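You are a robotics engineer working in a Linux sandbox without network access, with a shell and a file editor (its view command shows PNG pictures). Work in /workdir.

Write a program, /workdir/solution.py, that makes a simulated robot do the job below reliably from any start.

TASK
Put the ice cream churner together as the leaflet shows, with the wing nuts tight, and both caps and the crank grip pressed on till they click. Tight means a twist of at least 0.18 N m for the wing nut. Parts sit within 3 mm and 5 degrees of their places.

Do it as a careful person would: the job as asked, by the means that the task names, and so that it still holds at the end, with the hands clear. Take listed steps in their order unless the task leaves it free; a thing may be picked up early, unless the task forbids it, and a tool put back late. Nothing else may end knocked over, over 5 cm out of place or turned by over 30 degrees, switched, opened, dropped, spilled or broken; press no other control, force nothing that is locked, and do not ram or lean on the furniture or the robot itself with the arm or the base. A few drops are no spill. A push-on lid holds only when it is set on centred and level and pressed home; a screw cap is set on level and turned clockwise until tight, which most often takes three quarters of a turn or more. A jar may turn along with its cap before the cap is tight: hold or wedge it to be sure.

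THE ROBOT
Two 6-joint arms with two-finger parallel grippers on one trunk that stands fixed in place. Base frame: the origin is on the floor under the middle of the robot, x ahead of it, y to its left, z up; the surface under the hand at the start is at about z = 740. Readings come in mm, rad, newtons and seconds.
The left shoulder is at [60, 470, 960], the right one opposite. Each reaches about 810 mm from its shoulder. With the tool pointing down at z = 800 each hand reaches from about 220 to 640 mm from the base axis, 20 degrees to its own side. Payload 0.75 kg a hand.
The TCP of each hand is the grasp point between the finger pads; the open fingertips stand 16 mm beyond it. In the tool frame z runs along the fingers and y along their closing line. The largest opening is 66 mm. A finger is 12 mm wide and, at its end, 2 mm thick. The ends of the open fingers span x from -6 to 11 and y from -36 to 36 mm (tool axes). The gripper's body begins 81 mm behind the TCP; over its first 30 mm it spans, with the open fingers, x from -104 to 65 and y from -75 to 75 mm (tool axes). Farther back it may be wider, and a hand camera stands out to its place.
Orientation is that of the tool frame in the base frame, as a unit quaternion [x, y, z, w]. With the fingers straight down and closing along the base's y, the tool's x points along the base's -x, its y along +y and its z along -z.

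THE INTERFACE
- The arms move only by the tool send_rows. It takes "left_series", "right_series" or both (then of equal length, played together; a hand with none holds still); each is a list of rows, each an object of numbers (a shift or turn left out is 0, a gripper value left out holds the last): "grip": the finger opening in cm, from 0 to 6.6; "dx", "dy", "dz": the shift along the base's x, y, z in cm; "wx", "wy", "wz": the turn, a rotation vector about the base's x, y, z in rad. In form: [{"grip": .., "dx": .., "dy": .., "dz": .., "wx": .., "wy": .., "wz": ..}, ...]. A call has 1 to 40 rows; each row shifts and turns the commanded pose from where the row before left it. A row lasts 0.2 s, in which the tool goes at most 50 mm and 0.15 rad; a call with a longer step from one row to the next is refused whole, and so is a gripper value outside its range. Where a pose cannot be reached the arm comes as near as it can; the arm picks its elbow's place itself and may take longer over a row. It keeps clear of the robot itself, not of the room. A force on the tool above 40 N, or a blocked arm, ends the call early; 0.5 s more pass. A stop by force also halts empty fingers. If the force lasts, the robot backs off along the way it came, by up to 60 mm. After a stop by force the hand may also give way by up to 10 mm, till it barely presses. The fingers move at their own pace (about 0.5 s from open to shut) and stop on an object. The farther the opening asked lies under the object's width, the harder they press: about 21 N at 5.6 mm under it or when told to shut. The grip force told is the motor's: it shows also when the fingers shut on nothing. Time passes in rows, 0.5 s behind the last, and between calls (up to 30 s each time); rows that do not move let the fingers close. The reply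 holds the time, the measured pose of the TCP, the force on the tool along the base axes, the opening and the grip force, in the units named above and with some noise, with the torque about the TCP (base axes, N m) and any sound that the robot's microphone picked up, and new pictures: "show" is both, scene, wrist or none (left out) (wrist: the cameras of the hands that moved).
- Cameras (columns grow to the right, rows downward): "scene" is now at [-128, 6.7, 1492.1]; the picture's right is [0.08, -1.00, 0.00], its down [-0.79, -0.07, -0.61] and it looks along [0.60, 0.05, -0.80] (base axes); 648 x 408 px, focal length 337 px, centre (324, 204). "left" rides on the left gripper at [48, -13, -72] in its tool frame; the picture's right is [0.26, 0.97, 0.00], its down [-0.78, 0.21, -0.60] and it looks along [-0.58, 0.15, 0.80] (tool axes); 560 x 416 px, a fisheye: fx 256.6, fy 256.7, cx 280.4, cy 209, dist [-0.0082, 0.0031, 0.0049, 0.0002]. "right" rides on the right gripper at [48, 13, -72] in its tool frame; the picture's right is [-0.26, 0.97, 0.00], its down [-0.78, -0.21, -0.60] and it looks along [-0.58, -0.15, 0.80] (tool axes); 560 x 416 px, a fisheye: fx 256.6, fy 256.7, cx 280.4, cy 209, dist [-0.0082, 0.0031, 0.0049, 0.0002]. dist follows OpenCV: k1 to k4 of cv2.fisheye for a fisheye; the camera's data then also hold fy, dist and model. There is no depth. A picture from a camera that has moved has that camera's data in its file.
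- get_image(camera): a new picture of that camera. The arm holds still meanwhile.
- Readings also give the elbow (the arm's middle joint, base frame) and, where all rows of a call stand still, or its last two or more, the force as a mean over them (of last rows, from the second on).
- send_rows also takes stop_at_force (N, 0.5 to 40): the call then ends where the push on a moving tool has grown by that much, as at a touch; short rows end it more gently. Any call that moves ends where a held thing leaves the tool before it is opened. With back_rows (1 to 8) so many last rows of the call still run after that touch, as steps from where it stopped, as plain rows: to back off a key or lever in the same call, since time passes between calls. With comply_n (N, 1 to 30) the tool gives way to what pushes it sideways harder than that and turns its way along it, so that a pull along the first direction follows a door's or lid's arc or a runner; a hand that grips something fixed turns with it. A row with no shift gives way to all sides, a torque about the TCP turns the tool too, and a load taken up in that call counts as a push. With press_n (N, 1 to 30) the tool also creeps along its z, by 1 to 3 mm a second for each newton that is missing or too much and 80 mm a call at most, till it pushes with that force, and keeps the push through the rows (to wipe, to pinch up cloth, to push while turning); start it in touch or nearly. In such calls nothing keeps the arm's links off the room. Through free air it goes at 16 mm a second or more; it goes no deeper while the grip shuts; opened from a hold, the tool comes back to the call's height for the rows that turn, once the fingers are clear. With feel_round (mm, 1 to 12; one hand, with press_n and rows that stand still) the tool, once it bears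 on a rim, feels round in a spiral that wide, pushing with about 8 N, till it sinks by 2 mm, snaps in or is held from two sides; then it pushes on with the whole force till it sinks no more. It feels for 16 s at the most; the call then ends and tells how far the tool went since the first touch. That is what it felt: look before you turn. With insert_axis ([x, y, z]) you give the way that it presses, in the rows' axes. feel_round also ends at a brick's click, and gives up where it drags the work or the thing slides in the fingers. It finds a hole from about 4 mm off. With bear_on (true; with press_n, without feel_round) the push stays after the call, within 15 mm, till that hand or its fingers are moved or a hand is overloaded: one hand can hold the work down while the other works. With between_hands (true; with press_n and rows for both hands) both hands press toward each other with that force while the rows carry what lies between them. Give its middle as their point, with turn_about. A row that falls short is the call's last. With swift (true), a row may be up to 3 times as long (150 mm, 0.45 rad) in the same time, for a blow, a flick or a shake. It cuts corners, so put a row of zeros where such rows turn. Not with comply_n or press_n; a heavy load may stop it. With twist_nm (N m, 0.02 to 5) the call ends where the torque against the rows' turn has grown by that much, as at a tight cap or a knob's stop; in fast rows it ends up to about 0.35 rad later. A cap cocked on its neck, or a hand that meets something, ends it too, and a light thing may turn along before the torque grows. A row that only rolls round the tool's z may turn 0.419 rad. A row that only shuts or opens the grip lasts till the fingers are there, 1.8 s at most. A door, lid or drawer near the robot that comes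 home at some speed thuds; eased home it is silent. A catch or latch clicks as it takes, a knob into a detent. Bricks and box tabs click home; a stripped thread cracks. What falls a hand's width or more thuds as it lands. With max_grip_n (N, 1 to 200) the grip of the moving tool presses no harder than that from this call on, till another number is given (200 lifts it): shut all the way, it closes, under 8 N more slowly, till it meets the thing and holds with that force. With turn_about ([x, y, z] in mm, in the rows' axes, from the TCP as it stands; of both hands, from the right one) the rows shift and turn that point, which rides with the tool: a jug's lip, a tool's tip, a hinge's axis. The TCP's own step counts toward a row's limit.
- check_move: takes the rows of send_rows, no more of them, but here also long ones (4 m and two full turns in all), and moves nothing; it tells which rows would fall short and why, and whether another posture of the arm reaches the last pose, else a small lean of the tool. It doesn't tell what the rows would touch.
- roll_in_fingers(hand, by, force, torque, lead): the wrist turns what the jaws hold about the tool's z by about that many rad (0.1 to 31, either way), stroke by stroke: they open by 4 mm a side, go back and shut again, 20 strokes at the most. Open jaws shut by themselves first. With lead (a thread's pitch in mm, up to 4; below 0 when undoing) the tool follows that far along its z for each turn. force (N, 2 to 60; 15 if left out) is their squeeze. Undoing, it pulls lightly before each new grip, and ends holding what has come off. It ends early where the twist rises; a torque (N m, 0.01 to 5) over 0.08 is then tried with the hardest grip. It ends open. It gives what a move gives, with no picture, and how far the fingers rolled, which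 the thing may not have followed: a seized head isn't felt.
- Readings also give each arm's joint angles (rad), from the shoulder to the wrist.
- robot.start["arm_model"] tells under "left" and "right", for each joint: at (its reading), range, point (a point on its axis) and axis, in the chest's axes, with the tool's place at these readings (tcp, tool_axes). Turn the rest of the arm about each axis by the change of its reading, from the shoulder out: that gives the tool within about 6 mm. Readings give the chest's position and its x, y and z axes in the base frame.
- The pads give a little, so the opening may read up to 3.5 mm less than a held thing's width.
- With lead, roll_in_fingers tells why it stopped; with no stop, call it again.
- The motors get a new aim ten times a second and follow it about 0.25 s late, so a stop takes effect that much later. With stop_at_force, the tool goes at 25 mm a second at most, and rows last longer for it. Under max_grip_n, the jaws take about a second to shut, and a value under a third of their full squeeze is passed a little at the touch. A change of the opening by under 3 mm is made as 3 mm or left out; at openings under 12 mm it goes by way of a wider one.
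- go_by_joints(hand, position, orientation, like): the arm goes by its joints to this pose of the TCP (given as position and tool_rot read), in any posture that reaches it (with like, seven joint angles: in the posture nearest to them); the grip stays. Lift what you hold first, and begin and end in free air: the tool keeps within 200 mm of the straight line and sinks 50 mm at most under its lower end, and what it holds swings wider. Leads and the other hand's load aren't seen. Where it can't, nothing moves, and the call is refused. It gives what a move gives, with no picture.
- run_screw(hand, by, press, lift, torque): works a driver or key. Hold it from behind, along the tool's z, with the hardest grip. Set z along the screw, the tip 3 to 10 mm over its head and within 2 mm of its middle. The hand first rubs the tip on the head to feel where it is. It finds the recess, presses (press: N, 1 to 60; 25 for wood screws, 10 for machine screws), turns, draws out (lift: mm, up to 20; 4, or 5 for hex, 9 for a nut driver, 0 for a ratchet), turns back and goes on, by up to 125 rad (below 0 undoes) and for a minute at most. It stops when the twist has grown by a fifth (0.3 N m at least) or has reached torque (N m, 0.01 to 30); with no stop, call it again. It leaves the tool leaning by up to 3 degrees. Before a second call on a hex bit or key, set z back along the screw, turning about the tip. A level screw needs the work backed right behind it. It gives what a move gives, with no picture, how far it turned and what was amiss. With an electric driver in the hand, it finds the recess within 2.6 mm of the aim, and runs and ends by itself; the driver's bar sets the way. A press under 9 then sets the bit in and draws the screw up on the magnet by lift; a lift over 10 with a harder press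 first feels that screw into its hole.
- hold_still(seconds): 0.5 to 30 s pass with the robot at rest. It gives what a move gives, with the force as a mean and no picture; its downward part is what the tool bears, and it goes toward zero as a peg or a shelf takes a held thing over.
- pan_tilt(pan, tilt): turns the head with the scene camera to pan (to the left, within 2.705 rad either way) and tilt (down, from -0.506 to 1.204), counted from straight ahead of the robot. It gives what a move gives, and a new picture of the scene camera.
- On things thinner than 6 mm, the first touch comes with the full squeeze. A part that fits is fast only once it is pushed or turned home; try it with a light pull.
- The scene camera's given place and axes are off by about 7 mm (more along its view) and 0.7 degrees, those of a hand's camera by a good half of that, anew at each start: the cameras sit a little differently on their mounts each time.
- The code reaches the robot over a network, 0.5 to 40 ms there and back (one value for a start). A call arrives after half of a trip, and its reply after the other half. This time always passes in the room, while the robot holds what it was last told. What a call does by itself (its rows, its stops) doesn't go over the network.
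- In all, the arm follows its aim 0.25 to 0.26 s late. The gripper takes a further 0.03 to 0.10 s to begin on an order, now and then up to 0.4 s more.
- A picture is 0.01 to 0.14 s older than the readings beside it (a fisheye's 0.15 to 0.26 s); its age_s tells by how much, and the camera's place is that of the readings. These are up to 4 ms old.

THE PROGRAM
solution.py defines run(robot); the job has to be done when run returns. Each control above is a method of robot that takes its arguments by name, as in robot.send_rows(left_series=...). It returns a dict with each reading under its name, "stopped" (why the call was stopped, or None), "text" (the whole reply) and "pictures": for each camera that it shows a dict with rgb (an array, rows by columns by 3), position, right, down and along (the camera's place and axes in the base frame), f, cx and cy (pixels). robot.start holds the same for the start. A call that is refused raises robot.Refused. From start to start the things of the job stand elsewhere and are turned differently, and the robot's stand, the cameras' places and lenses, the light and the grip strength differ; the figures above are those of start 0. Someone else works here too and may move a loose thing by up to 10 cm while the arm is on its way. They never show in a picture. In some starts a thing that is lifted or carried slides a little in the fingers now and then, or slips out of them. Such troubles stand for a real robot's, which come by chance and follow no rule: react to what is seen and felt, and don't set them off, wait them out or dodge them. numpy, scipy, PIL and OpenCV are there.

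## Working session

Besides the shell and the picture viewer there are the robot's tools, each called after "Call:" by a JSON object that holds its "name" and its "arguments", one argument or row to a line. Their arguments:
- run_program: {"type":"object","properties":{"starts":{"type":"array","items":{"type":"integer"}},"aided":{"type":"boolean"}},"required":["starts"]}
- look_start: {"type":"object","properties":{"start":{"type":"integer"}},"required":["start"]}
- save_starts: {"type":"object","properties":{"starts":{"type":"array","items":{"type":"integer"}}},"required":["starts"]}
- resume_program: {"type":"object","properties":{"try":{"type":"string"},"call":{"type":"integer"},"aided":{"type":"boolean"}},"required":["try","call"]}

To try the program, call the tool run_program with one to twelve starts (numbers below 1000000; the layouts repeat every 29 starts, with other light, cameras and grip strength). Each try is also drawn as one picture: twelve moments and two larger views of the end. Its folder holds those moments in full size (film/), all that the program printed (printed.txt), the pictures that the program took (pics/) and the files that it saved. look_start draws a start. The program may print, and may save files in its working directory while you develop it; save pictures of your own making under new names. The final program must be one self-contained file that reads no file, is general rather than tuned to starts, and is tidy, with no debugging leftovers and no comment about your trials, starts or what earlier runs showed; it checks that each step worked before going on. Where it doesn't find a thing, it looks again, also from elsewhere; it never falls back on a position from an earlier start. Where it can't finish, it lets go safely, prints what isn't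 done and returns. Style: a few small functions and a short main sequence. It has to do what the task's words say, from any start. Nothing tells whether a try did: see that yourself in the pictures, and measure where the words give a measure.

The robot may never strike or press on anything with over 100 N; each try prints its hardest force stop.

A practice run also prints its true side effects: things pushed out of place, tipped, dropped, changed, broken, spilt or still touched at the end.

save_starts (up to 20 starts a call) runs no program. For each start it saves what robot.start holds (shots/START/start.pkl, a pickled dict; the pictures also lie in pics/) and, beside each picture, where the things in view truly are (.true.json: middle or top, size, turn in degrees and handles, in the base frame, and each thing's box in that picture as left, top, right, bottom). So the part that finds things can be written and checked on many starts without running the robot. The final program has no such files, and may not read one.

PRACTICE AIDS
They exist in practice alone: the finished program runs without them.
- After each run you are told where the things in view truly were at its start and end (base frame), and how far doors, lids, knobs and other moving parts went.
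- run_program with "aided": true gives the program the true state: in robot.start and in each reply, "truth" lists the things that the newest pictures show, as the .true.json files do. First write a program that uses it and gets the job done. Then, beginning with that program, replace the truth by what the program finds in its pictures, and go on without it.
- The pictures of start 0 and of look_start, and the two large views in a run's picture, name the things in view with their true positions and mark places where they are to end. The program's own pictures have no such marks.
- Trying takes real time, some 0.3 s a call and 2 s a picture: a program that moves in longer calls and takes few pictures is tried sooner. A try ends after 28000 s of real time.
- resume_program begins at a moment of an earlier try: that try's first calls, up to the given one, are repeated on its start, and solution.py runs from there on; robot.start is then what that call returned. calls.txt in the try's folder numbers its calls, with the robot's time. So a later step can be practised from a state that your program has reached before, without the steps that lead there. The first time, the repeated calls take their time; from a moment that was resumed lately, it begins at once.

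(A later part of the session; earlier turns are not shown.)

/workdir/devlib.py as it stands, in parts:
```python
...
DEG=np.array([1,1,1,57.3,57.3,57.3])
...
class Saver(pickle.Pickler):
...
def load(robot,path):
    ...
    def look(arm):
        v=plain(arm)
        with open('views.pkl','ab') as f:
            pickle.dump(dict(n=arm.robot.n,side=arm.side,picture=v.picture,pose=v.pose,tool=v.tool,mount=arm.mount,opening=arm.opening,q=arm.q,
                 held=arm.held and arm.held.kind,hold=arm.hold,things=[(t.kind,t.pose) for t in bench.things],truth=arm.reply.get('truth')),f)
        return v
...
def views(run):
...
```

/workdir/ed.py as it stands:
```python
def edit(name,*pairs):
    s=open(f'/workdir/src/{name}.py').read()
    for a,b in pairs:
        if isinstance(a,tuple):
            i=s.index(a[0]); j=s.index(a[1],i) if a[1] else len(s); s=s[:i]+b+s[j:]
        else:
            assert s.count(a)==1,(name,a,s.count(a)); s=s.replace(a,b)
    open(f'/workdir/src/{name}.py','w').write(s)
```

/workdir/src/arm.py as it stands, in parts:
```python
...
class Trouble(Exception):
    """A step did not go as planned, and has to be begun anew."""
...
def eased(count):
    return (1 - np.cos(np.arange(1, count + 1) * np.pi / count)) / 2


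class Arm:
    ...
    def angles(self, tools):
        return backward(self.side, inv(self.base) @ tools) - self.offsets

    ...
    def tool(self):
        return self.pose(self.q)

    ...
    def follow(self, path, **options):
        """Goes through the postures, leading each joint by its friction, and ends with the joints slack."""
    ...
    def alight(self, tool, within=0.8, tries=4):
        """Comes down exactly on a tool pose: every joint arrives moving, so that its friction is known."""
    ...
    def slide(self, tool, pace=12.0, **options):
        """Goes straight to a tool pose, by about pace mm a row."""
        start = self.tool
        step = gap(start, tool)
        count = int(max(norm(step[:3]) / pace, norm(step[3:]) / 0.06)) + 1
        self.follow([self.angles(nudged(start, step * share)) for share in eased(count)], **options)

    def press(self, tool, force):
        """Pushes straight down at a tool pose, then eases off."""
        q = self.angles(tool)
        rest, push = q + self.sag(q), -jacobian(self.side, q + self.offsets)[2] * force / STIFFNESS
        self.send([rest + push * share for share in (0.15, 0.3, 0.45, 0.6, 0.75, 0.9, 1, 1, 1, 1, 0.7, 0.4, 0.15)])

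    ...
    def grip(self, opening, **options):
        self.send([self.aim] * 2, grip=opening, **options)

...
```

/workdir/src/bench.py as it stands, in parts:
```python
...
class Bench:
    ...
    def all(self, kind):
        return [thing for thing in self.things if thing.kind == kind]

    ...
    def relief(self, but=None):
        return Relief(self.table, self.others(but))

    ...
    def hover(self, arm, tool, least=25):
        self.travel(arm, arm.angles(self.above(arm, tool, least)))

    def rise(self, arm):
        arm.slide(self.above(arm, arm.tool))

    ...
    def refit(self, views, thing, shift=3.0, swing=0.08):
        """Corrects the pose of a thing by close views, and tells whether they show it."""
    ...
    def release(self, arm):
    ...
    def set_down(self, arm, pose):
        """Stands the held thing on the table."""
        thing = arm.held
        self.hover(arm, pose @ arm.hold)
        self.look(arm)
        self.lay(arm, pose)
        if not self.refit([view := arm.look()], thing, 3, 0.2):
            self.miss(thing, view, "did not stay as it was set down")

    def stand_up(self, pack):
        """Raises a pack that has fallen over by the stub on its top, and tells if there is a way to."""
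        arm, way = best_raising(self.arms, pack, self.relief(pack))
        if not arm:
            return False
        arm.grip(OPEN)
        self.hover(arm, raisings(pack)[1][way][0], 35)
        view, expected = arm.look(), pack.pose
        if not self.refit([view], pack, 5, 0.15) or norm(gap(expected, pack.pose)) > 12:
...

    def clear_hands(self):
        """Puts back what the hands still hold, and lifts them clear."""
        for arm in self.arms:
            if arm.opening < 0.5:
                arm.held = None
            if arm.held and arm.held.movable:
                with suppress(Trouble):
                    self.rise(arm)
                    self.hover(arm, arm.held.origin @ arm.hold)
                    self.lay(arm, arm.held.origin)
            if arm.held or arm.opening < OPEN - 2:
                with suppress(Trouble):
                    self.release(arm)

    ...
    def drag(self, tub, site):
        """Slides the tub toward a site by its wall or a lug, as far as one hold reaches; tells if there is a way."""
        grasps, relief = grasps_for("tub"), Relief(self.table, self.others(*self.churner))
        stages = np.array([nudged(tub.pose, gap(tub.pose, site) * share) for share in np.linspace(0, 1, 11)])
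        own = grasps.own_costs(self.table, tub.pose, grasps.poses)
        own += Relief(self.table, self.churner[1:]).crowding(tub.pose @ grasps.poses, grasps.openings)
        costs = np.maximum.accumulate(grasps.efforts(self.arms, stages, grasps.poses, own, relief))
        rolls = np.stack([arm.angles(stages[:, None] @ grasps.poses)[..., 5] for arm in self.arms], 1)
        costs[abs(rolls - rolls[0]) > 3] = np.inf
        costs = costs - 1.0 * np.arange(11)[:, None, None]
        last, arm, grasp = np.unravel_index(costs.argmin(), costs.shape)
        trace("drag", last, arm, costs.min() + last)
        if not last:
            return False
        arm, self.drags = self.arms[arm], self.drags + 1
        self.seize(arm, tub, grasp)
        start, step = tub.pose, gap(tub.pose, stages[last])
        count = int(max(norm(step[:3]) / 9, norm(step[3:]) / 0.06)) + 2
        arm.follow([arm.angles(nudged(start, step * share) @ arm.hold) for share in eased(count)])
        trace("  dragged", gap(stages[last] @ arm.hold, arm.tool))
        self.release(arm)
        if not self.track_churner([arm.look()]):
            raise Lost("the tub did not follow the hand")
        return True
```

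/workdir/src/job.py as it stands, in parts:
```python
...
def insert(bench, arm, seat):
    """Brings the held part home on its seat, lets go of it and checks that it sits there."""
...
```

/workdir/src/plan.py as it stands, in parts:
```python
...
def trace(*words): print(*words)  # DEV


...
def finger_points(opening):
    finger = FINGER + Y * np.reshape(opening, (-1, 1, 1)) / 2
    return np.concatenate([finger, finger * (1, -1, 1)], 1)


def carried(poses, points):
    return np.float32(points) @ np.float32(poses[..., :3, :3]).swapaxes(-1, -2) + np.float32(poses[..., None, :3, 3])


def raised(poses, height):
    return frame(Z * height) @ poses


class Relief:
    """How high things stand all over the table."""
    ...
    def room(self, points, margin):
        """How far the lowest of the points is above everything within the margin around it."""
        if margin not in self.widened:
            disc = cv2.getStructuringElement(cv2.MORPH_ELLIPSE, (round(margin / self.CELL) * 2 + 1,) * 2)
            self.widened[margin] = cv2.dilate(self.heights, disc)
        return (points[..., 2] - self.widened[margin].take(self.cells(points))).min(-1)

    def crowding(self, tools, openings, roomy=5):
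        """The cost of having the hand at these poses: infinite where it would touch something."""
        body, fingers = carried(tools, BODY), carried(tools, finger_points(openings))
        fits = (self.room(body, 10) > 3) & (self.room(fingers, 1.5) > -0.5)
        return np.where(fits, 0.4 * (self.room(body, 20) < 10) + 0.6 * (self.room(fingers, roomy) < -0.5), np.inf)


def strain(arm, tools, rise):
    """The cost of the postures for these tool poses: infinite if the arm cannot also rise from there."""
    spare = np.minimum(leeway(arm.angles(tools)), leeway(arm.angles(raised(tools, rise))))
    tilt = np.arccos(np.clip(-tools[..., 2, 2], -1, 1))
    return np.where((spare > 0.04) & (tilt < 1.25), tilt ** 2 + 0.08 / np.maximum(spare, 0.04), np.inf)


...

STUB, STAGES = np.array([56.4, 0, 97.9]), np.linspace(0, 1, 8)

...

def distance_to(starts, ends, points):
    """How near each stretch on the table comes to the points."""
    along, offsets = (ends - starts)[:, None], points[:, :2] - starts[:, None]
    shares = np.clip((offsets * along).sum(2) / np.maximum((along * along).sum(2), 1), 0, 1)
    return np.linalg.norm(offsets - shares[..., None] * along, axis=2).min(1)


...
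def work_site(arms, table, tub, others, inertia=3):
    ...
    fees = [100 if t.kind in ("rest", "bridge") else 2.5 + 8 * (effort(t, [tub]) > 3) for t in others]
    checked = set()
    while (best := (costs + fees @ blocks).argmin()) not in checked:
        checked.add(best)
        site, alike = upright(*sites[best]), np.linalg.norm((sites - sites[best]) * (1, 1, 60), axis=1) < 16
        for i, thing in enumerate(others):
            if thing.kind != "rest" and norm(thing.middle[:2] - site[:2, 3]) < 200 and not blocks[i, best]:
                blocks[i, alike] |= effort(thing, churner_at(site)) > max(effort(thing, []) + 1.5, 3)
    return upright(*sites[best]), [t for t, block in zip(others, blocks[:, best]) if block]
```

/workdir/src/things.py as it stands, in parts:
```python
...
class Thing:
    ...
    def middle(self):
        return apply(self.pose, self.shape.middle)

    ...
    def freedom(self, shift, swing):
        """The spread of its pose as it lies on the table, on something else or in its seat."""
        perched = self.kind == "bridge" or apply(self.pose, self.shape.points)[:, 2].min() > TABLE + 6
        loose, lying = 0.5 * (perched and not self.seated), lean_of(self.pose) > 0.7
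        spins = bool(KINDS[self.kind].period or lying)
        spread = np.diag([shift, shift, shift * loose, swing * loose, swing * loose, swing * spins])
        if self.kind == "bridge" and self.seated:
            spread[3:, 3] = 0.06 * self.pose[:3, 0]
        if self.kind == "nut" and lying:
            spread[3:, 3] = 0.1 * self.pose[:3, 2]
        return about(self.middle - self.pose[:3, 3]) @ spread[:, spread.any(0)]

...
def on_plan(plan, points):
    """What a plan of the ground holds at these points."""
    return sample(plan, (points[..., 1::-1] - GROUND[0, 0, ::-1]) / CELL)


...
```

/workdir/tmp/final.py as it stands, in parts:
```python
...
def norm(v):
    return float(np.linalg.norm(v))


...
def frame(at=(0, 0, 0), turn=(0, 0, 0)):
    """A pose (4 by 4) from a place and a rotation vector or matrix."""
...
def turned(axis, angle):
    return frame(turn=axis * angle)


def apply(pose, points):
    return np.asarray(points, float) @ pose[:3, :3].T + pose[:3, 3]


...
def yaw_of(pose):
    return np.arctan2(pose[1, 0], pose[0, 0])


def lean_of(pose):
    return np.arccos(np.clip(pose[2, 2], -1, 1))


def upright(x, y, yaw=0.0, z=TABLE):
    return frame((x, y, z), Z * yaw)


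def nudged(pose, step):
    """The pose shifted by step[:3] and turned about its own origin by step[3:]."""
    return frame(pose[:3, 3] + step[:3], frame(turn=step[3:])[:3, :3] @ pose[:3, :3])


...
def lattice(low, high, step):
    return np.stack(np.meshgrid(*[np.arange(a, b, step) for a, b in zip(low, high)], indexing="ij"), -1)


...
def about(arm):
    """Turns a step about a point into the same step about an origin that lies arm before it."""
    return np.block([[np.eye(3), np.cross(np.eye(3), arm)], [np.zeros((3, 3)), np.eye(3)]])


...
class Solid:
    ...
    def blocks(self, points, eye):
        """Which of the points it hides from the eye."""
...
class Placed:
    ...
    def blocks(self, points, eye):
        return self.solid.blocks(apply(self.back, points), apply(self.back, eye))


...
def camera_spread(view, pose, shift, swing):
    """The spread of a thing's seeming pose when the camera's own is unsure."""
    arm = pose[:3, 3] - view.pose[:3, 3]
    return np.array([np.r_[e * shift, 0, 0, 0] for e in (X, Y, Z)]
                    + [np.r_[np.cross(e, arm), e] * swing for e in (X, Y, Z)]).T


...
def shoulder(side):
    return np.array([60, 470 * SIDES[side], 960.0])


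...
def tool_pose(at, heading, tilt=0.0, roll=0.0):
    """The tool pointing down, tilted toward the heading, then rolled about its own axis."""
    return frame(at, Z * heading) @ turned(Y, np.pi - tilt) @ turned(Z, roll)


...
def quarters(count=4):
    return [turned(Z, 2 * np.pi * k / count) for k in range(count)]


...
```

```bash
cd /workdir && export OMP_NUM_THREADS=1 OPENBLAS_NUM_THREADS=1; PAD=40 SIZE=640 python3 v.py 043_start10 pack 108 && cp tmp/a.png tmp/b.png && RAW=1 PAD=40 SIZE=640 python3 v.py 043_start10 pack 108 && python3 -c "
import cv2,numpy as np
cv2.imwrite('tmp/a.png',np.hstack([cv2.imread('tmp/a.png'),cv2.imread('tmp/b.png')]))"; cat src/shapes.py | sed -n 1,160p
```

```text
from geom import *


# ---------------------------------------------------------------- shapes

class Solid:
    """An outline that is either swept along z or spun about z, with its edges."""

    CELL = 0.25

    def __init__(self, outline, heights=None, place=np.eye(4), hollow=False):
        self.outline, self.heights, self.place = np.array(outline, float), heights, place
        self.hollow, self.raster = hollow, None
        side = unit(np.roll(self.outline, -1, 0) - self.outline)
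        normals = side[:, ::-1] * (1, -1)
        ends, faces, sharp = self.swept(normals) if heights else self.spun(normals)
        self.ends, self.faces, self.sharp = apply(place, ends), faces @ place[:3, :3].T, sharp

    def swept(self, normals):
        low, high = (np.c_[self.outline, np.full(len(normals), z)] for z in self.heights)
        out = np.c_[normals, np.zeros(len(normals))]
        before, up = np.roll(out, 1, 0), np.tile(Z, (len(out), 1))
        ends = [(high, np.roll(high, -1, 0)), (low, np.roll(low, -1, 0)), (low, high)]
        faces = [(out, up), (out, -up), (out, before)]
        sharp = np.r_[np.ones(2 * len(out), bool), (out * before).sum(1) < 0.85]
        keep = len(out) if self.heights[0] == self.heights[1] else None
        return (np.concatenate(ends, 1).swapaxes(0, 1)[:keep],
                np.concatenate([(up, up)] if keep else faces, 1).swapaxes(0, 1), sharp[:keep])

    def spun(self, normals, count=48):
        angles = np.arange(count) * 2 * np.pi / count
        half = np.pi / count

        def ring(point, shift=0.0):
            return np.c_[polar(point[0], angles + shift), np.full(count, point[1])]

        ends, faces, sharp = [], [], []
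        for i, (a, b) in enumerate(zip(self.outline, np.roll(self.outline, -1, 0))):
            if a[0] > 0:
                ends.append((ring(a), ring(a, 2 * half)))
                faces.append((ring(normals[i], half), ring(normals[i - 1], half)))
                sharp += [normals[i] @ normals[i - 1] < 0.85] * count
            if a[0] + b[0] > 0 and abs(normals[i, 0]) > 0.1:
                ends.append((ring(a), ring(b)))
                faces.append((ring(normals[i], half), ring(normals[i], -half)))
                sharp += [False] * count
        return (np.concatenate(ends, 1).swapaxes(0, 1), np.concatenate(faces, 1).swapaxes(0, 1),
                np.array(sharp))

    def holds(self, points):
        """Which of the points lie inside."""
        corner = self.outline.min(0) - 1
        if self.raster is None:
            cells = np.round((self.outline - corner) / self.CELL).astype(np.int32)
            self.raster = cv2.fillPoly(np.zeros(cells.max(0)[::-1] + 3, np.uint8), [cells], 1) > 0
        p = apply(inv(self.place), points)
        flat = p[..., :2] if self.heights else np.stack([np.hypot(p[..., 0], p[..., 1]), p[..., 2]], -1)
        cell = np.clip((flat - corner) / self.CELL + 0.5, 0, np.array(self.raster.shape[::-1]) - 1).astype(int)
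        inside = self.raster[cell[..., 1], cell[..., 0]]
        if self.heights:
            inside &= (p[..., 2] > self.heights[0]) & (p[..., 2] < self.heights[1])
        return inside

    def blocks(self, points, eye):
        """Which of the points it hides from the eye."""
        low, high = self.ends.min((0, 1)), self.ends.max((0, 1))
        rays = unit(eye - points) + 1e-9
        a, b = (low - points) / rays, (high - points) / rays
        near, far = np.maximum(np.minimum(a, b).max(1), 1.5), np.maximum(a, b).min(1)
        hit = far > near
        if hit.any():
            steps = np.linspace(near[hit], far[hit], int(np.clip((far - near).max() / 1.0, 8, 120)))
            hit[hit] = self.holds(points[hit] + steps[..., None] * rays[hit]).any(0)
        return hit


class Hull(Solid):
    """The convex solid around some corners."""

    def __init__(self, corners):
        hull = ConvexHull(corners)
        self.planes, normals = hull.equations, hull.equations[:, :3]
        pairs = [(i, j, np.delete(hull.simplices[i], k)) for i, near in enumerate(hull.neighbors)
                 for k, j in enumerate(near) if i < j and normals[i] @ normals[j] < 0.999]
        self.ends = np.array([hull.points[ends] for _, _, ends in pairs])
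        self.faces = np.array([normals[[i, j]] for i, j, _ in pairs])
        self.sharp = self.faces.prod(1).sum(1) < 0.85

    def holds(self, points):
        return (points @ self.planes[:, :3].T + self.planes[:, 3] < 0).all(-1)


class Placed:
    """A solid moved to a pose."""

    def __init__(self, solid, pose):
        self.solid, self.back = solid, inv(pose)
        self.ends, self.faces, self.sharp = apply(pose, solid.ends), solid.faces @ pose[:3, :3].T, solid.sharp

    def blocks(self, points, eye):
        return self.solid.blocks(apply(self.back, points), apply(self.back, eye))


def spun(*profile, at=(0, 0)):
    """A turned piece from (radius, height) corners, outside upward first."""
    return Solid(profile, place=frame((*at, 0)))


def rod(radius, low, high, at=(0, 0), tip=0.0):
    top = [(radius, high - tip), (radius - tip, high)] if tip else [(radius, high)]
    return spun((0, low), (radius, low), *top, (0, high), at=at)


def box(x0, x1, y0, y1, z0, z1, place=np.eye(4)):
    return Solid([(x0, y0), (x1, y0), (x1, y1), (x0, y1)], (z0, z1), place)


def mark(outline, z):
    """A line on an upward face, such as the rim of a hole."""
    return Solid(outline, (z, z))


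class Shape:
    """Solids that make up one thing, with points strewn along their edges."""

    def __init__(self, *solids, spacing=1.5):
        self.solids = solids
        self.ends, faces, sharp = (np.concatenate([getattr(s, key) for s in solids])
                                   for key in ("ends", "faces", "sharp"))
        lengths = np.linalg.norm(self.ends[:, 1] - self.ends[:, 0], axis=1)
        counts = np.ceil(lengths / spacing).astype(int)
        self.edge = edge = np.repeat(np.arange(len(counts)), counts)
        self.share = (np.arange(len(edge)) - (np.cumsum(counts) - counts)[edge] + 0.5) / counts[edge]
        along = (self.ends[:, 1] - self.ends[:, 0])[edge]
        self.points = self.ends[edge, 0] + along * self.share[:, None]
        self.pieces = along / counts[edge, None]
        self.faces, self.sharp = faces[edge], sharp[edge]
        self.spacing, self.middle = spacing, (self.points.min(0) + self.points.max(0)) / 2

    def holds(self, points):
        return np.any([solid.holds(points) for solid in self.solids], 0)

    @cached_property
    def filling(self):
        """Points all through its body, in random order."""
        grid = lattice(self.points.min(0) + 0.6, self.points.max(0), self.spacing * 1.2).reshape(-1, 3)
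        return np.random.default_rng(0).permutation(grid[self.holds(grid)])

    def blocks(self, points, eye):
        hidden = np.zeros(len(points), bool)
        for solid in self.solids:
            hidden[~hidden] = solid.blocks(points[~hidden], eye)
        return hidden

    def showing(self, eye):
        """The indices of the edge points that face the eye."""
        facing = np.einsum("nkj,nj->nk", self.faces, eye - self.points) > 0
        return np.flatnonzero(np.where(self.sharp, facing.any(1), facing[:, 0] != facing[:, 1]))
```

View /workdir/tmp/a.png

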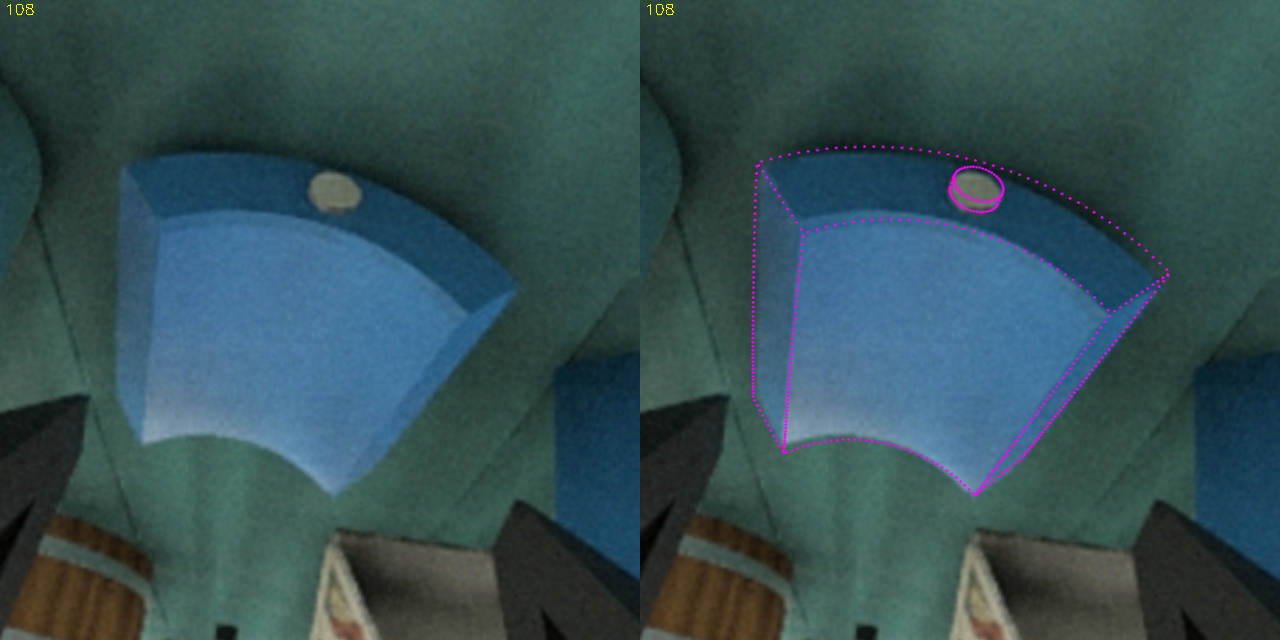

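```bash
cd /workdir && export OMP_NUM_THREADS=1 OPENBLAS_NUM_THREADS=1; cat > r2.py <<'EOF'
from devlib import *
from job import *
V=views('043_start10'); v=V[108]
p=min([p for k,p in v.things if k=='pack'],key=lambda p:norm(p[:3,3]-v.tool[:3,3])); t=Thing('pack',p)
for name,extra in (('none',np.zeros((6,0))),('roll',np.r_[0,0,0,0.1*p[:3,2]][:,None]),('roll+z',np.c_[np.r_[0,0,0,0.1*p[:3,2]],np.r_[0,0,2,0,0,0]]),('all',np.diag([0,0,2,.1,.1,0])[:,2:5])):
    s=np.c_[t.freedom(5,0.15),about(t.middle-p[:3,3])@extra,camera_spread(v,p,0.6,0.002)]
    f=Fit(v,t.shape,p,s); d=gap(p,f.pose); print(name,round(f.score,2),apply(f.pose,t.shape.middle)-t.middle,d[3:]@p[:3,:3]*57.3,'stub',apply(f.pose,STUB)-apply(p,STUB))
EOF
python3 r2.py
```

```text
none 0.36 [ 0.1  -1.44 -0.03] [-0.31 -0.01 -0.03] stub [-0.16 -1.41 -0.02]
roll 0.57 [-0.2   0.53 -0.67] [ 0.15  0.   -3.02] stub [ 0.2   0.48 -0.66]
roll+z 0.58 [-0.2   0.25 -0.89] [ 0.16  0.07 -3.06] stub [ 0.21  0.19 -0.94]
all 0.6 [-0.58 -3.32 -1.5 ] [ 0.   -0.97 -3.03] stub [-0.32 -3.27 -0.68]
```

```bash
cd /workdir && export OMP_NUM_THREADS=1 OPENBLAS_NUM_THREADS=1; cat > /tmp/e3.py <<'EOF'
import sys; sys.path.insert(0,'/workdir')
from ed import edit
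edit('things',
('''        if self.kind == "nut" and lying:
''','''        if lying and KINDS[self.kind].period:
'''))
edit('plan',
(('''STUB, STAGES =''','''def distance_to('''),''),
('''    return upright(*sites[best]), [t for t, block in zip(others, blocks[:, best]) if block]
''','''    return upright(*sites[best]), [t for t, block in zip(others, blocks[:, best]) if block]


# ---------------------------------------------------------------- a pack that has fallen over

STUB, STAGES = np.array([56.4, 0, 97.9]), np.linspace(0, 1, 8)
CORNERS = np.array([(6.8, 0, 14.7), (-1.3, 0, 14.5)])  # where the fingertips' two corners pinch


def raisings(pack, plain=False):
    """The ways to raise a lying pack on its foot by the stub on its top: its poses and the tool's, stage by stage."""
    def choices(*options):
        return product(*[values[:1] if plain else values for values in options])

    along, up = pack.pose[:3, 2], np.pi * (pack.pose[2, 0] > 0)
    hinge, poses = np.cross(along, Z), []
    for (ahead, aside), stage in product(choices((-30, -70, 20, 80, 140), (0, -50, 50)), STAGES):
        pose = turned(hinge, stage * np.pi / 2) @ pack.pose
        shift = apply(pack.pose, STUB) + (ahead * along + aside * hinge) * stage - apply(pose, STUB)
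        poses.append(frame((*shift[:2], TABLE - apply(pose, pack.shape.points)[:, 2].min())) @ pose)
    holds = [[frame(STUB, Z * (up + sway)) @ turned(Y, np.pi - lean) @ flip @ frame(-corner)
              for lean in first + (last - first) * STAGES]
             for sway, first, last in choices((0, -0.3, 0.3, -0.6, 0.6), (0.95, 0.8, 1.1), (0.3, 0.05, 0.8))
             for flip, corner in zip(quarters(2), CORNERS)]
    poses = np.reshape(poses, (-1, len(STAGES), 4, 4))
    return poses, poses[:, None] @ np.array(holds)


def path_costs(arms, paths, relief, opening):
    """What it costs each arm to take the tool along each of the paths."""
    costs = np.stack([strain(arm, paths, 40).mean(-1) for arm in arms], -1)
    costs[np.stack([abs(np.diff(arm.angles(paths)[..., 5])).max(-1) > 1 for arm in arms], -1)] = np.inf
    ways = np.argwhere(np.isfinite(costs).any(-1))
    for chunk in np.array_split(ways, 1 + len(ways) // 300):
        tools = paths[tuple(chunk.T)]
        costs[tuple(chunk.T)] += relief.crowding(tools.reshape(-1, 4, 4), opening).reshape(tools.shape[:2]).mean(1)[:, None]
    return costs


def sweep_costs(table, pack, stages, relief):
    """What it costs to take a pack through each row of poses."""
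    points = carried(stages[:, 1:], pack.shape.points[::9])
    clear = (relief.room(points, 3).min(1) > -1) & (on_plan(table.vacant, points[:, -1]).min(1) > 0.5)
    length = np.linalg.norm(points[:, -1] - points[:, 0], axis=2).mean(1)
    return np.where(clear, length / 150 + 2 * (relief.room(points, 18) < -1).mean(1), np.inf)


def best_raising(arms, table, pack, relief):
    """The arm and the index of the way in which it best raises a lying pack, or no arm."""
    poses, tools = raisings(pack)
    costs = path_costs(arms, tools, relief, 24) + sweep_costs(table, pack, poses, relief)[:, None, None]
    *way, arm = np.unravel_index(costs.argmin(), costs.shape)
    trace("raising", costs.min(), way, arm)
    return arms[arm] if np.isfinite(costs.min()) else None, tuple(way)


def best_shove(arms, table, pack, relief):
    """The arm and the tool's path that slide a lying pack toward where it can be raised, or no arm."""
    top = np.r_[pack.middle[:2], TABLE + 25]
    steps = lattice((-4, -4, -6), (5, 5, 7), 1).reshape(-1, 3) * (40, 40, 0.5)
    moves = np.array([[frame(top) @ upright(*step * stage, 0) @ frame(-top) for stage in STAGES] for step in steps])
    costs = sweep_costs(table, pack, moves @ pack.pose, relief) + np.where(steps.any(1), 0, np.inf)
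    onward = path_costs(arms, moves[:, -1:, None] @ raisings(pack, True)[1], relief, 24).min((1, 2))
    far = np.min([np.linalg.norm(top[:2] + steps[:, :2] - shoulder(arm.side)[:2], axis=1) for arm in arms], 0)
    costs += np.minimum(onward, 10 + far / 30)
    best = np.argsort(costs)[:300]
    tools = np.array([tool_pose(top, heading, tilt) @ flip @ frame(-PINCH)
                      for heading in AROUND[::3] for tilt in (0, 0.3, 0.6) for flip in quarters(2)])
    paths = moves[best, None] @ tools[:, None]
    costs = path_costs(arms, paths, relief, 50) + costs[best, None, None]
    *way, arm = np.unravel_index(costs.argmin(), costs.shape)
    trace("shove", costs.min(), steps[best[way[0]]], arm)
    return arms[arm] if np.isfinite(costs.min()) else None, paths[tuple(way)]
'''))
edit('bench',
(('''    def stand_up(self''','''    def clear_hands'''),'''    def spot(self, arm, thing, how):
        """Corrects the pose of a thing that may be well off, by a picture from where the hand is."""
        if not self.refit([view := arm.look()], thing, 4, 0.15) and not self.refit([view], thing, 12, 0.4):
            self.miss(thing, view, how)

    def shove(self, pack):
        """Slides a lying pack under two fingertips, and tells if there is a way to."""
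        arm, tools = best_shove(self.arms, self.table, pack, self.relief(pack))
        if arm:
            arm.grip(50)
            self.hover(arm, tools[0], 35)
            self.spot(arm, pack, "is not where it was")
            tips = carried(tools[0], finger_points(50)[0])
            tools = raised(tools, -Relief(self.table, [pack]).room(tips, 0) - 9)
            arm.slide(tools[0], pace=6)
            trace("  pressed", gap(tools[0], arm.tool) * DEG, arm.reply[arm.side + "_wrist_force"])
            arm.trail(tools)
            trace("  shoved", gap(tools[-1], arm.tool) * DEG, arm.reply[arm.side + "_wrist_force"])
            pack.pose = tools[-1] @ inv(tools[0]) @ pack.pose
            self.rise(arm)
            self.spot(arm, pack, "did not follow the hand")
        return bool(arm)

    def stand_up(self, pack):
        """Makes one move toward standing a lying pack up by the stub on its top, and tells if there is one."""
        arm, way = best_raising(self.arms, self.table, pack, self.relief(pack))
        if not arm:
            return self.shove(pack)
        arm.grip(OPEN)
        self.hover(arm, raisings(pack)[1][way][0], 35)
        expected = pack.middle
        self.spot(arm, pack, "is not where it was")
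        if norm(pack.middle - expected) > 8:
            raise Trouble("the pack lies otherwise than thought")
        poses, tools = raisings(pack)
        tools, along = tools[way], pack.pose[:3, 2]
        arm.grip(24)
        arm.slide(frame(8 * along + 20 * Z) @ tools[0])
        arm.alight(frame(4 * along) @ tools[0])
        arm.slide(frame(-3 * along) @ tools[0], pace=4)
        miss = gap(tools[0], arm.tool)  # DEV
        arm.grip(0)
        trace("  stub", self.robot.n, arm.opening, miss[:3] @ pack.pose[:3, :3], arm.reply[arm.side + "_grip_force"])
        if not 6 < arm.opening < 13:
            raise Trouble("the fingers missed the pack's stub")
        arm.trail(tools)
        trace("  raised", self.robot.n, arm.opening, gap(tools[-1], arm.tool) * DEG)
        arm.look()  # DEV
        arm.slide(raised(tools[-1], -2))
        pack.pose = upright(*poses[way[0], -1, :2, 3], yaw_of(poses[way[0], -1]))
        self.release(arm)
        self.spot(arm, pack, "did not stand up")
        return True

'''),
('''        if not self.refit([view := arm.look()], thing, 3, 0.2):
            self.miss(thing, view, "did not stay as it was set down")
''','''        self.spot(arm, thing, "did not stay as it was set down")
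'''),
('''        start, step = tub.pose, gap(tub.pose, stages[last])
        count = int(max(norm(step[:3]) / 9, norm(step[3:]) / 0.06)) + 2
        arm.follow([arm.angles(nudged(start, step * share) @ arm.hold) for share in eased(count)])
''','''        arm.trail(tub.pose @ inv(stages[0]) @ stages[:last + 1] @ arm.hold)
'''))
edit('arm',
('''    def press(self''','''    def trail(self, tools):
        """Goes slowly through evenly spaced tool poses."""
        steps = np.array([gap(a, b) for a, b in zip(tools, tools[1:])] + [np.zeros(6)])
        count = int((np.linalg.norm(steps.reshape(-1, 2, 3), axis=2).sum(0) / (9, 0.06)).max()) + 2
        places = eased(count) * (len(tools) - 1)
        self.follow([self.angles(nudged(tools[int(at)], steps[int(at)] * (at % 1))) for at in places])

    def press(self'''))
EOF
python3 /tmp/e3.py; cat > r1.py <<'EOF'
from devlib import *
from job import *
import time,resource
for st in ('043_start5/m106','043_start10/m105'):
    _,bench=load(None,st)
    for pack in bench.all('pack'):
        if lean_of(pack.pose)>0.7:
            t=time.time(); print(pack.middle,pack.pose[:3,2]); a,w=best_raising(bench.arms,bench.table,pack,bench.relief(pack))
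            a,tools=best_shove(bench.arms,bench.table,pack,bench.relief(pack))
            if a:
                p=Thing('pack',tools[-1]@inv(tools[0])@pack.pose); best_raising(bench.arms,bench.table,p,bench.relief(pack))
            print('  time %.1f rss %d'%(time.time()-t,resource.getrusage(0).ru_maxrss/1000))
EOF
python3 r1.py
```

```text
[442.87 306.08 755.75] [-0.62  0.78  0.  ]
raising inf [np.int64(0), np.int64(0)] 0
shove 0.8857400363071924 [ 0.  40.   1.5] 0
raising 0.5971437342044852 [np.int64(0), np.int64(13)] 0
  time 5.4 rss 251
[571.44 516.2  755.75] [1.   0.01 0.  ]
raising inf [np.int64(0), np.int64(0)] 0
shove 0.7968509840182475 [-40.    0.    1.5] 0
raising 0.5196508334908523 [np.int64(3), np.int64(13)] 0
  time 4.3 rss 273
[300.29 600.16 755.75] [-0.85  0.53  0.  ]
raising inf [np.int64(0), np.int64(0)] 0
shove 0.6564577285028966 [ 0.  0. -1.] 0
raising 0.5105646693314108 [np.int64(3), np.int64(14)] 0
  time 4.6 rss 273
[574.46 149.21 755.75] [0.13 0.99 0.  ]
raising 1.0361613441670243 [np.int64(6), np.int64(3)] 0
shove inf [  0.  120.    0.5] 0
  time 1.7 rss 273
[698.98 263.28 755.75] [ 0.49 -0.87  0.  ]
raising inf [np.int64(0), np.int64(0)] 0
shove 1.8934940658620336 [-80. 120.  -1.] 0
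raising 0.5999662777807793 [np.int64(3), np.int64(51)] 0
  time 1.6 rss 274
[319.37 392.4  755.75] [-0.81  0.58  0.  ]
raising inf [np.int64(0), np.int64(0)] 0
shove 0.6854043701092482 [ 0.  0. -1.] 0
raising 0.5462316221929379 [np.int64(3), np.int64(13)] 0
  time 4.2 rss 274
```

```bash
cd /workdir; ls; wc -l src/*.py; cat solution.py; cat devlib.py
```

```text
__pycache__
build.py
c1.py
c10.py
c11.py
c12.py
c13.py
c14.py
c15.py
c16.py
c17.py
c18.py
c19.py
c2.py
c20.py
c3.py
c4.py
c5.py
c6.py
c7.py
c8.py
c9.py
calib.py
crop.py
d1.py
d2.py
dev.py
dev2.py
devlib.py
drift.py
ed.py
g1.py
g2.py
k1.py
k2.py
kin.py
layouts.py
mdl.py
mont.py
p1.py
p2.py
p3.py
pics
plt.py
q.py
r1.py
r2.py
runs
s.py
sc.py
sc2.py
shots
slips.py
solution.py
src
start0
surv.py
t1.py
t2.py
t3.py
t4.py
t5.py
t6.py
t7.py
t8.py
t9.py
tab.py
tilt.py
tmp
tru.py
undist.py
v.py
   179 src/arm.py
   334 src/bench.py
   120 src/fit.py
    91 src/geom.py
    34 src/hand.py
   358 src/job.py
    57 src/kine.py
    61 src/parts.py
   332 src/plan.py
   158 src/shapes.py
   188 src/things.py
   113 src/tune.py
   109 src/view.py
  2134 total
import sys; sys.path.insert(0,'/workdir')
from devlib import *
import job
from job import *
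def run(robot):
    r=Counted(robot); bench=Bench(r); bench.learn(); log_views(bench); hooks(r,10); job.keep(bench)
    arm=bench.arms[0]
    packs=sorted(bench.all('pack'),key=lambda t:norm(t.middle-shoulder('left')))
    for p in packs: print(p.middle,yaw_of(p.pose)*57.3)
    # is the stub solid?
    p=packs[0]; top=apply(p.pose,(56.4,0,96.8)); head=np.arctan2(*(top-shoulder('left'))[1::-1])
    tool=tool_pose(top,head)@frame((-2.7,0,-16.7))
    arm.grip(24); bench.hover(arm,tool); arm.slide(raised(tool,12)); arm.alight(tool); arm.grip(0)
    print('stub pinch',arm.opening,gap(tool,arm.tool),arm.reply['left_grip_force'],flush=True)
    solid=arm.opening>5
    f0=r.hold_still(seconds=1)['left_wrist_force']
    if solid:
        arm.slide(raised(tool,12)); arm.look(); print('lifted',arm.opening); arm.slide(raised(tool,-1))
    arm.grip(24); bench.rise(arm)
    if not solid: return
    for p,sign in zip(packs[:3],(1,-1,1)):
        best=None
        for s in (sign,-sign):
            d=p.pose[:3,0]*s
            pts=np.array([p.middle+d*k+p.pose[:3,1]*w for k in (40,70,100,120) for w in (-40,0,40)])*(1,1,0)+Z*(TABLE+1)
            if bench.relief(p).room(pts,6)>0: best=d; break
        if best is None: print('no room'); continue
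        at=apply(p.pose,(56.4,0,86))-best*26; head=np.arctan2(*(at-shoulder('left'))[1::-1])
        tool=tool_pose(at,head,0.0 if norm(at-shoulder('left'))<520 else 0.3)@frame(-PINCH)
        arm.grip(0); bench.hover(arm,tool); arm.slide(tool); arm.slide(frame(best*62)@tool); arm.slide(raised(arm.tool,50))
        print('toppled',p.middle,best,flush=True)
    arm.grip(OPEN); bench.take_stock(); job.keep(bench)
    for p in bench.all('pack'):
        if lean_of(p.pose)>0.7:
            try: print('stand up',p.middle,p.pose[:3,2],p.pose[2,0],bench.stand_up(p),flush=True)
            except Trouble as t: print('TROUBLE',t); bench.clear_hands()
    bench.withdraw()
"""dev: counting robot, state save/load"""
import sys,os; os.environ['OMP_NUM_THREADS']='1'; os.environ['OPENBLAS_NUM_THREADS']='1'
sys.path.insert(0,'/workdir/src')
import pickle, numpy as np
np.set_printoptions(precision=2,suppress=True,linewidth=170)
DEG=np.array([1,1,1,57.3,57.3,57.3])
class Counted:
    def __init__(s,robot,n=0): s.__dict__.update(r=robot,n=n,start=robot.start,Refused=robot.Refused)
    def __getattr__(s,k):
        f=getattr(s.r,k)
        def call(**kw):
            s.n+=1
            if s.n>getattr(Counted,'LIMIT',1e9): raise SystemExit('call limit')
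            return f(**kw)
        return call
class Saver(pickle.Pickler):
    def persistent_id(s,o):
        from shapes import Shape
        from parts import SHAPES
        if isinstance(o,Counted): return 'robot'
        if isinstance(o,Shape):
            for k,v in SHAPES.items():
                if v is o: return k
def save(robot,name,state):
    with open(f'{name}.state','wb') as f: Saver(f).dump((robot.n,state))
    print('saved',name,'call',robot.n)
def load(robot,path):
    from parts import SHAPES
    r=Counted(robot) if robot else None
    class L(pickle.Unpickler):
        def persistent_load(s,k): return r if k=='robot' else SHAPES[k]
    n,state=L(open('/workdir/runs/'+path+'.state','rb')).load()
    if r: r.n=n
    if hasattr(state,'things'): state.__dict__.setdefault('clues',[]); state.__dict__.setdefault('drags',0); state.__dict__.setdefault('site',state.all('tub')[0].pose); [a.__dict__.setdefault('pressed',None) for a in state.arms]
    return r,state
def truth(robot,*names):
    r=robot.get_image(camera='scene')
    for t in r['truth']['things'] if isinstance(r['truth'],dict) else r['truth']:
        if any(n in t['name'] for n in names): print('TRUE',{k:t[k] for k in t if k not in('box','size')})
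def log_views(bench):
    """every wrist view goes to views.pkl with the calibrated poses"""
    from arm import Arm
    plain=Arm.look
    def look(arm):
        v=plain(arm)
        with open('views.pkl','ab') as f:
            pickle.dump(dict(n=arm.robot.n,side=arm.side,picture=v.picture,pose=v.pose,tool=v.tool,mount=arm.mount,opening=arm.opening,q=arm.q,
                 held=arm.held and arm.held.kind,hold=arm.hold,things=[(t.kind,t.pose) for t in bench.things],truth=arm.reply.get('truth')),f)
        return v
    Arm.look=look
    send=Arm.send
    def logged(arm,aims,*a,**k):
        q0=arm.q
        held=arm.held and arm.held.kind
        try: send(arm,aims,*a,**k)
        finally:
            r=arm.reply
            if 'heard:' in r['text']: print('  HEARD',arm.robot.n,r['text'].partition('heard:')[2])
            with open('sends.pkl','ab') as f:
                pickle.dump(dict(n=arm.robot.n,side=arm.side,aims=aims,q0=q0,q=arm.q,t=r['t'],w=np.r_[r[arm.side+'_wrist_force'],r[arm.side+'_moment']],held=held,stopped=arm.stopped,trim=arm.trim.copy(),text=r['text']),f)
    Arm.send=logged
def records(path):
    out=[]
    with open(f'/workdir/runs/{path}.pkl','rb') as f:
        while True:
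            try: out.append(pickle.load(f))
            except EOFError: return out
def views(run):
    from view import View
    from hand import mask_fingers
    out={}
    with open(f'/workdir/runs/{run}/views.pkl','rb') as f:
        while True:
            try: d=pickle.load(f)
            except EOFError: return out
            v=View(d['picture'],d['pose']); mask_fingers(v,d['mount'],d['opening']); v.__dict__.update({k:d[k] for k in d if k not in('picture','pose')}); out[d['n']]=v
def world(s):
    """calibrated survey of run 015: arms, table, things, views"""
    from c8 import offline
    from parts import SHAPES
    class L(pickle.Unpickler):
        def persistent_load(s,k): return SHAPES[k]
    arms,table,things,poses=L(open(f'/workdir/tmp/w{s}.pkl','rb')).load()
    _,V=offline(s)
    for v,p in zip(V,poses): v.pose=p
    return arms,table,things,V
def hooks(r,troubles):
    import job,time
    count=[0]; t0=time.time(); last=[-1]
    def keep(bench):
        if r.n!=last[0]:
            last[0]=r.n
            with open(f'm{r.n}.state','wb') as f: Saver(f).dump((r.n,bench))
            import resource; print('STATE',r.n,'real %.0f s cpu %.0f s rss %d'%(time.time()-t0,time.process_time(),resource.getrusage(0).ru_maxrss/1000),flush=True)
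    def say(*a,**k):
        print(*a,'@',r.n,flush=True)
        if a and str(a[0]).startswith('Trying') and 'otherwise' not in a[0]:
            count[0]+=1
            if count[0]>troubles: raise SystemExit
    job.keep=keep; job.print=say
def dev_run(robot,troubles=10):
    """full job with logging; gives up after so many troubles"""
    import job
    r=Counted(robot); hooks(r,troubles)
    def watch(bench):
        log_views(bench)
        print('things',[(t.kind,float(round(t.score,2))) for t in bench.things])
    job.watch=watch
    try: job.run(r)
    except SystemExit: print('GAVE UP (dev limit)')
def dev_resume(robot,path,troubles=5,upto=None,lost=False):
    """the rest of the job from a saved state"""
    import job
    r,bench=load(robot,path); log_views(bench); hooks(r,troubles)
    steps=list(job.SEATS)
    try:
        if lost: bench.take_stock()
        for k in steps:
            if not job.persist(bench,k): print('FAILED',k); break
            if k==upto: break
        for arm in bench.arms: bench.travel(arm,arm.home())
    except SystemExit: print('GAVE UP (dev limit)')
```

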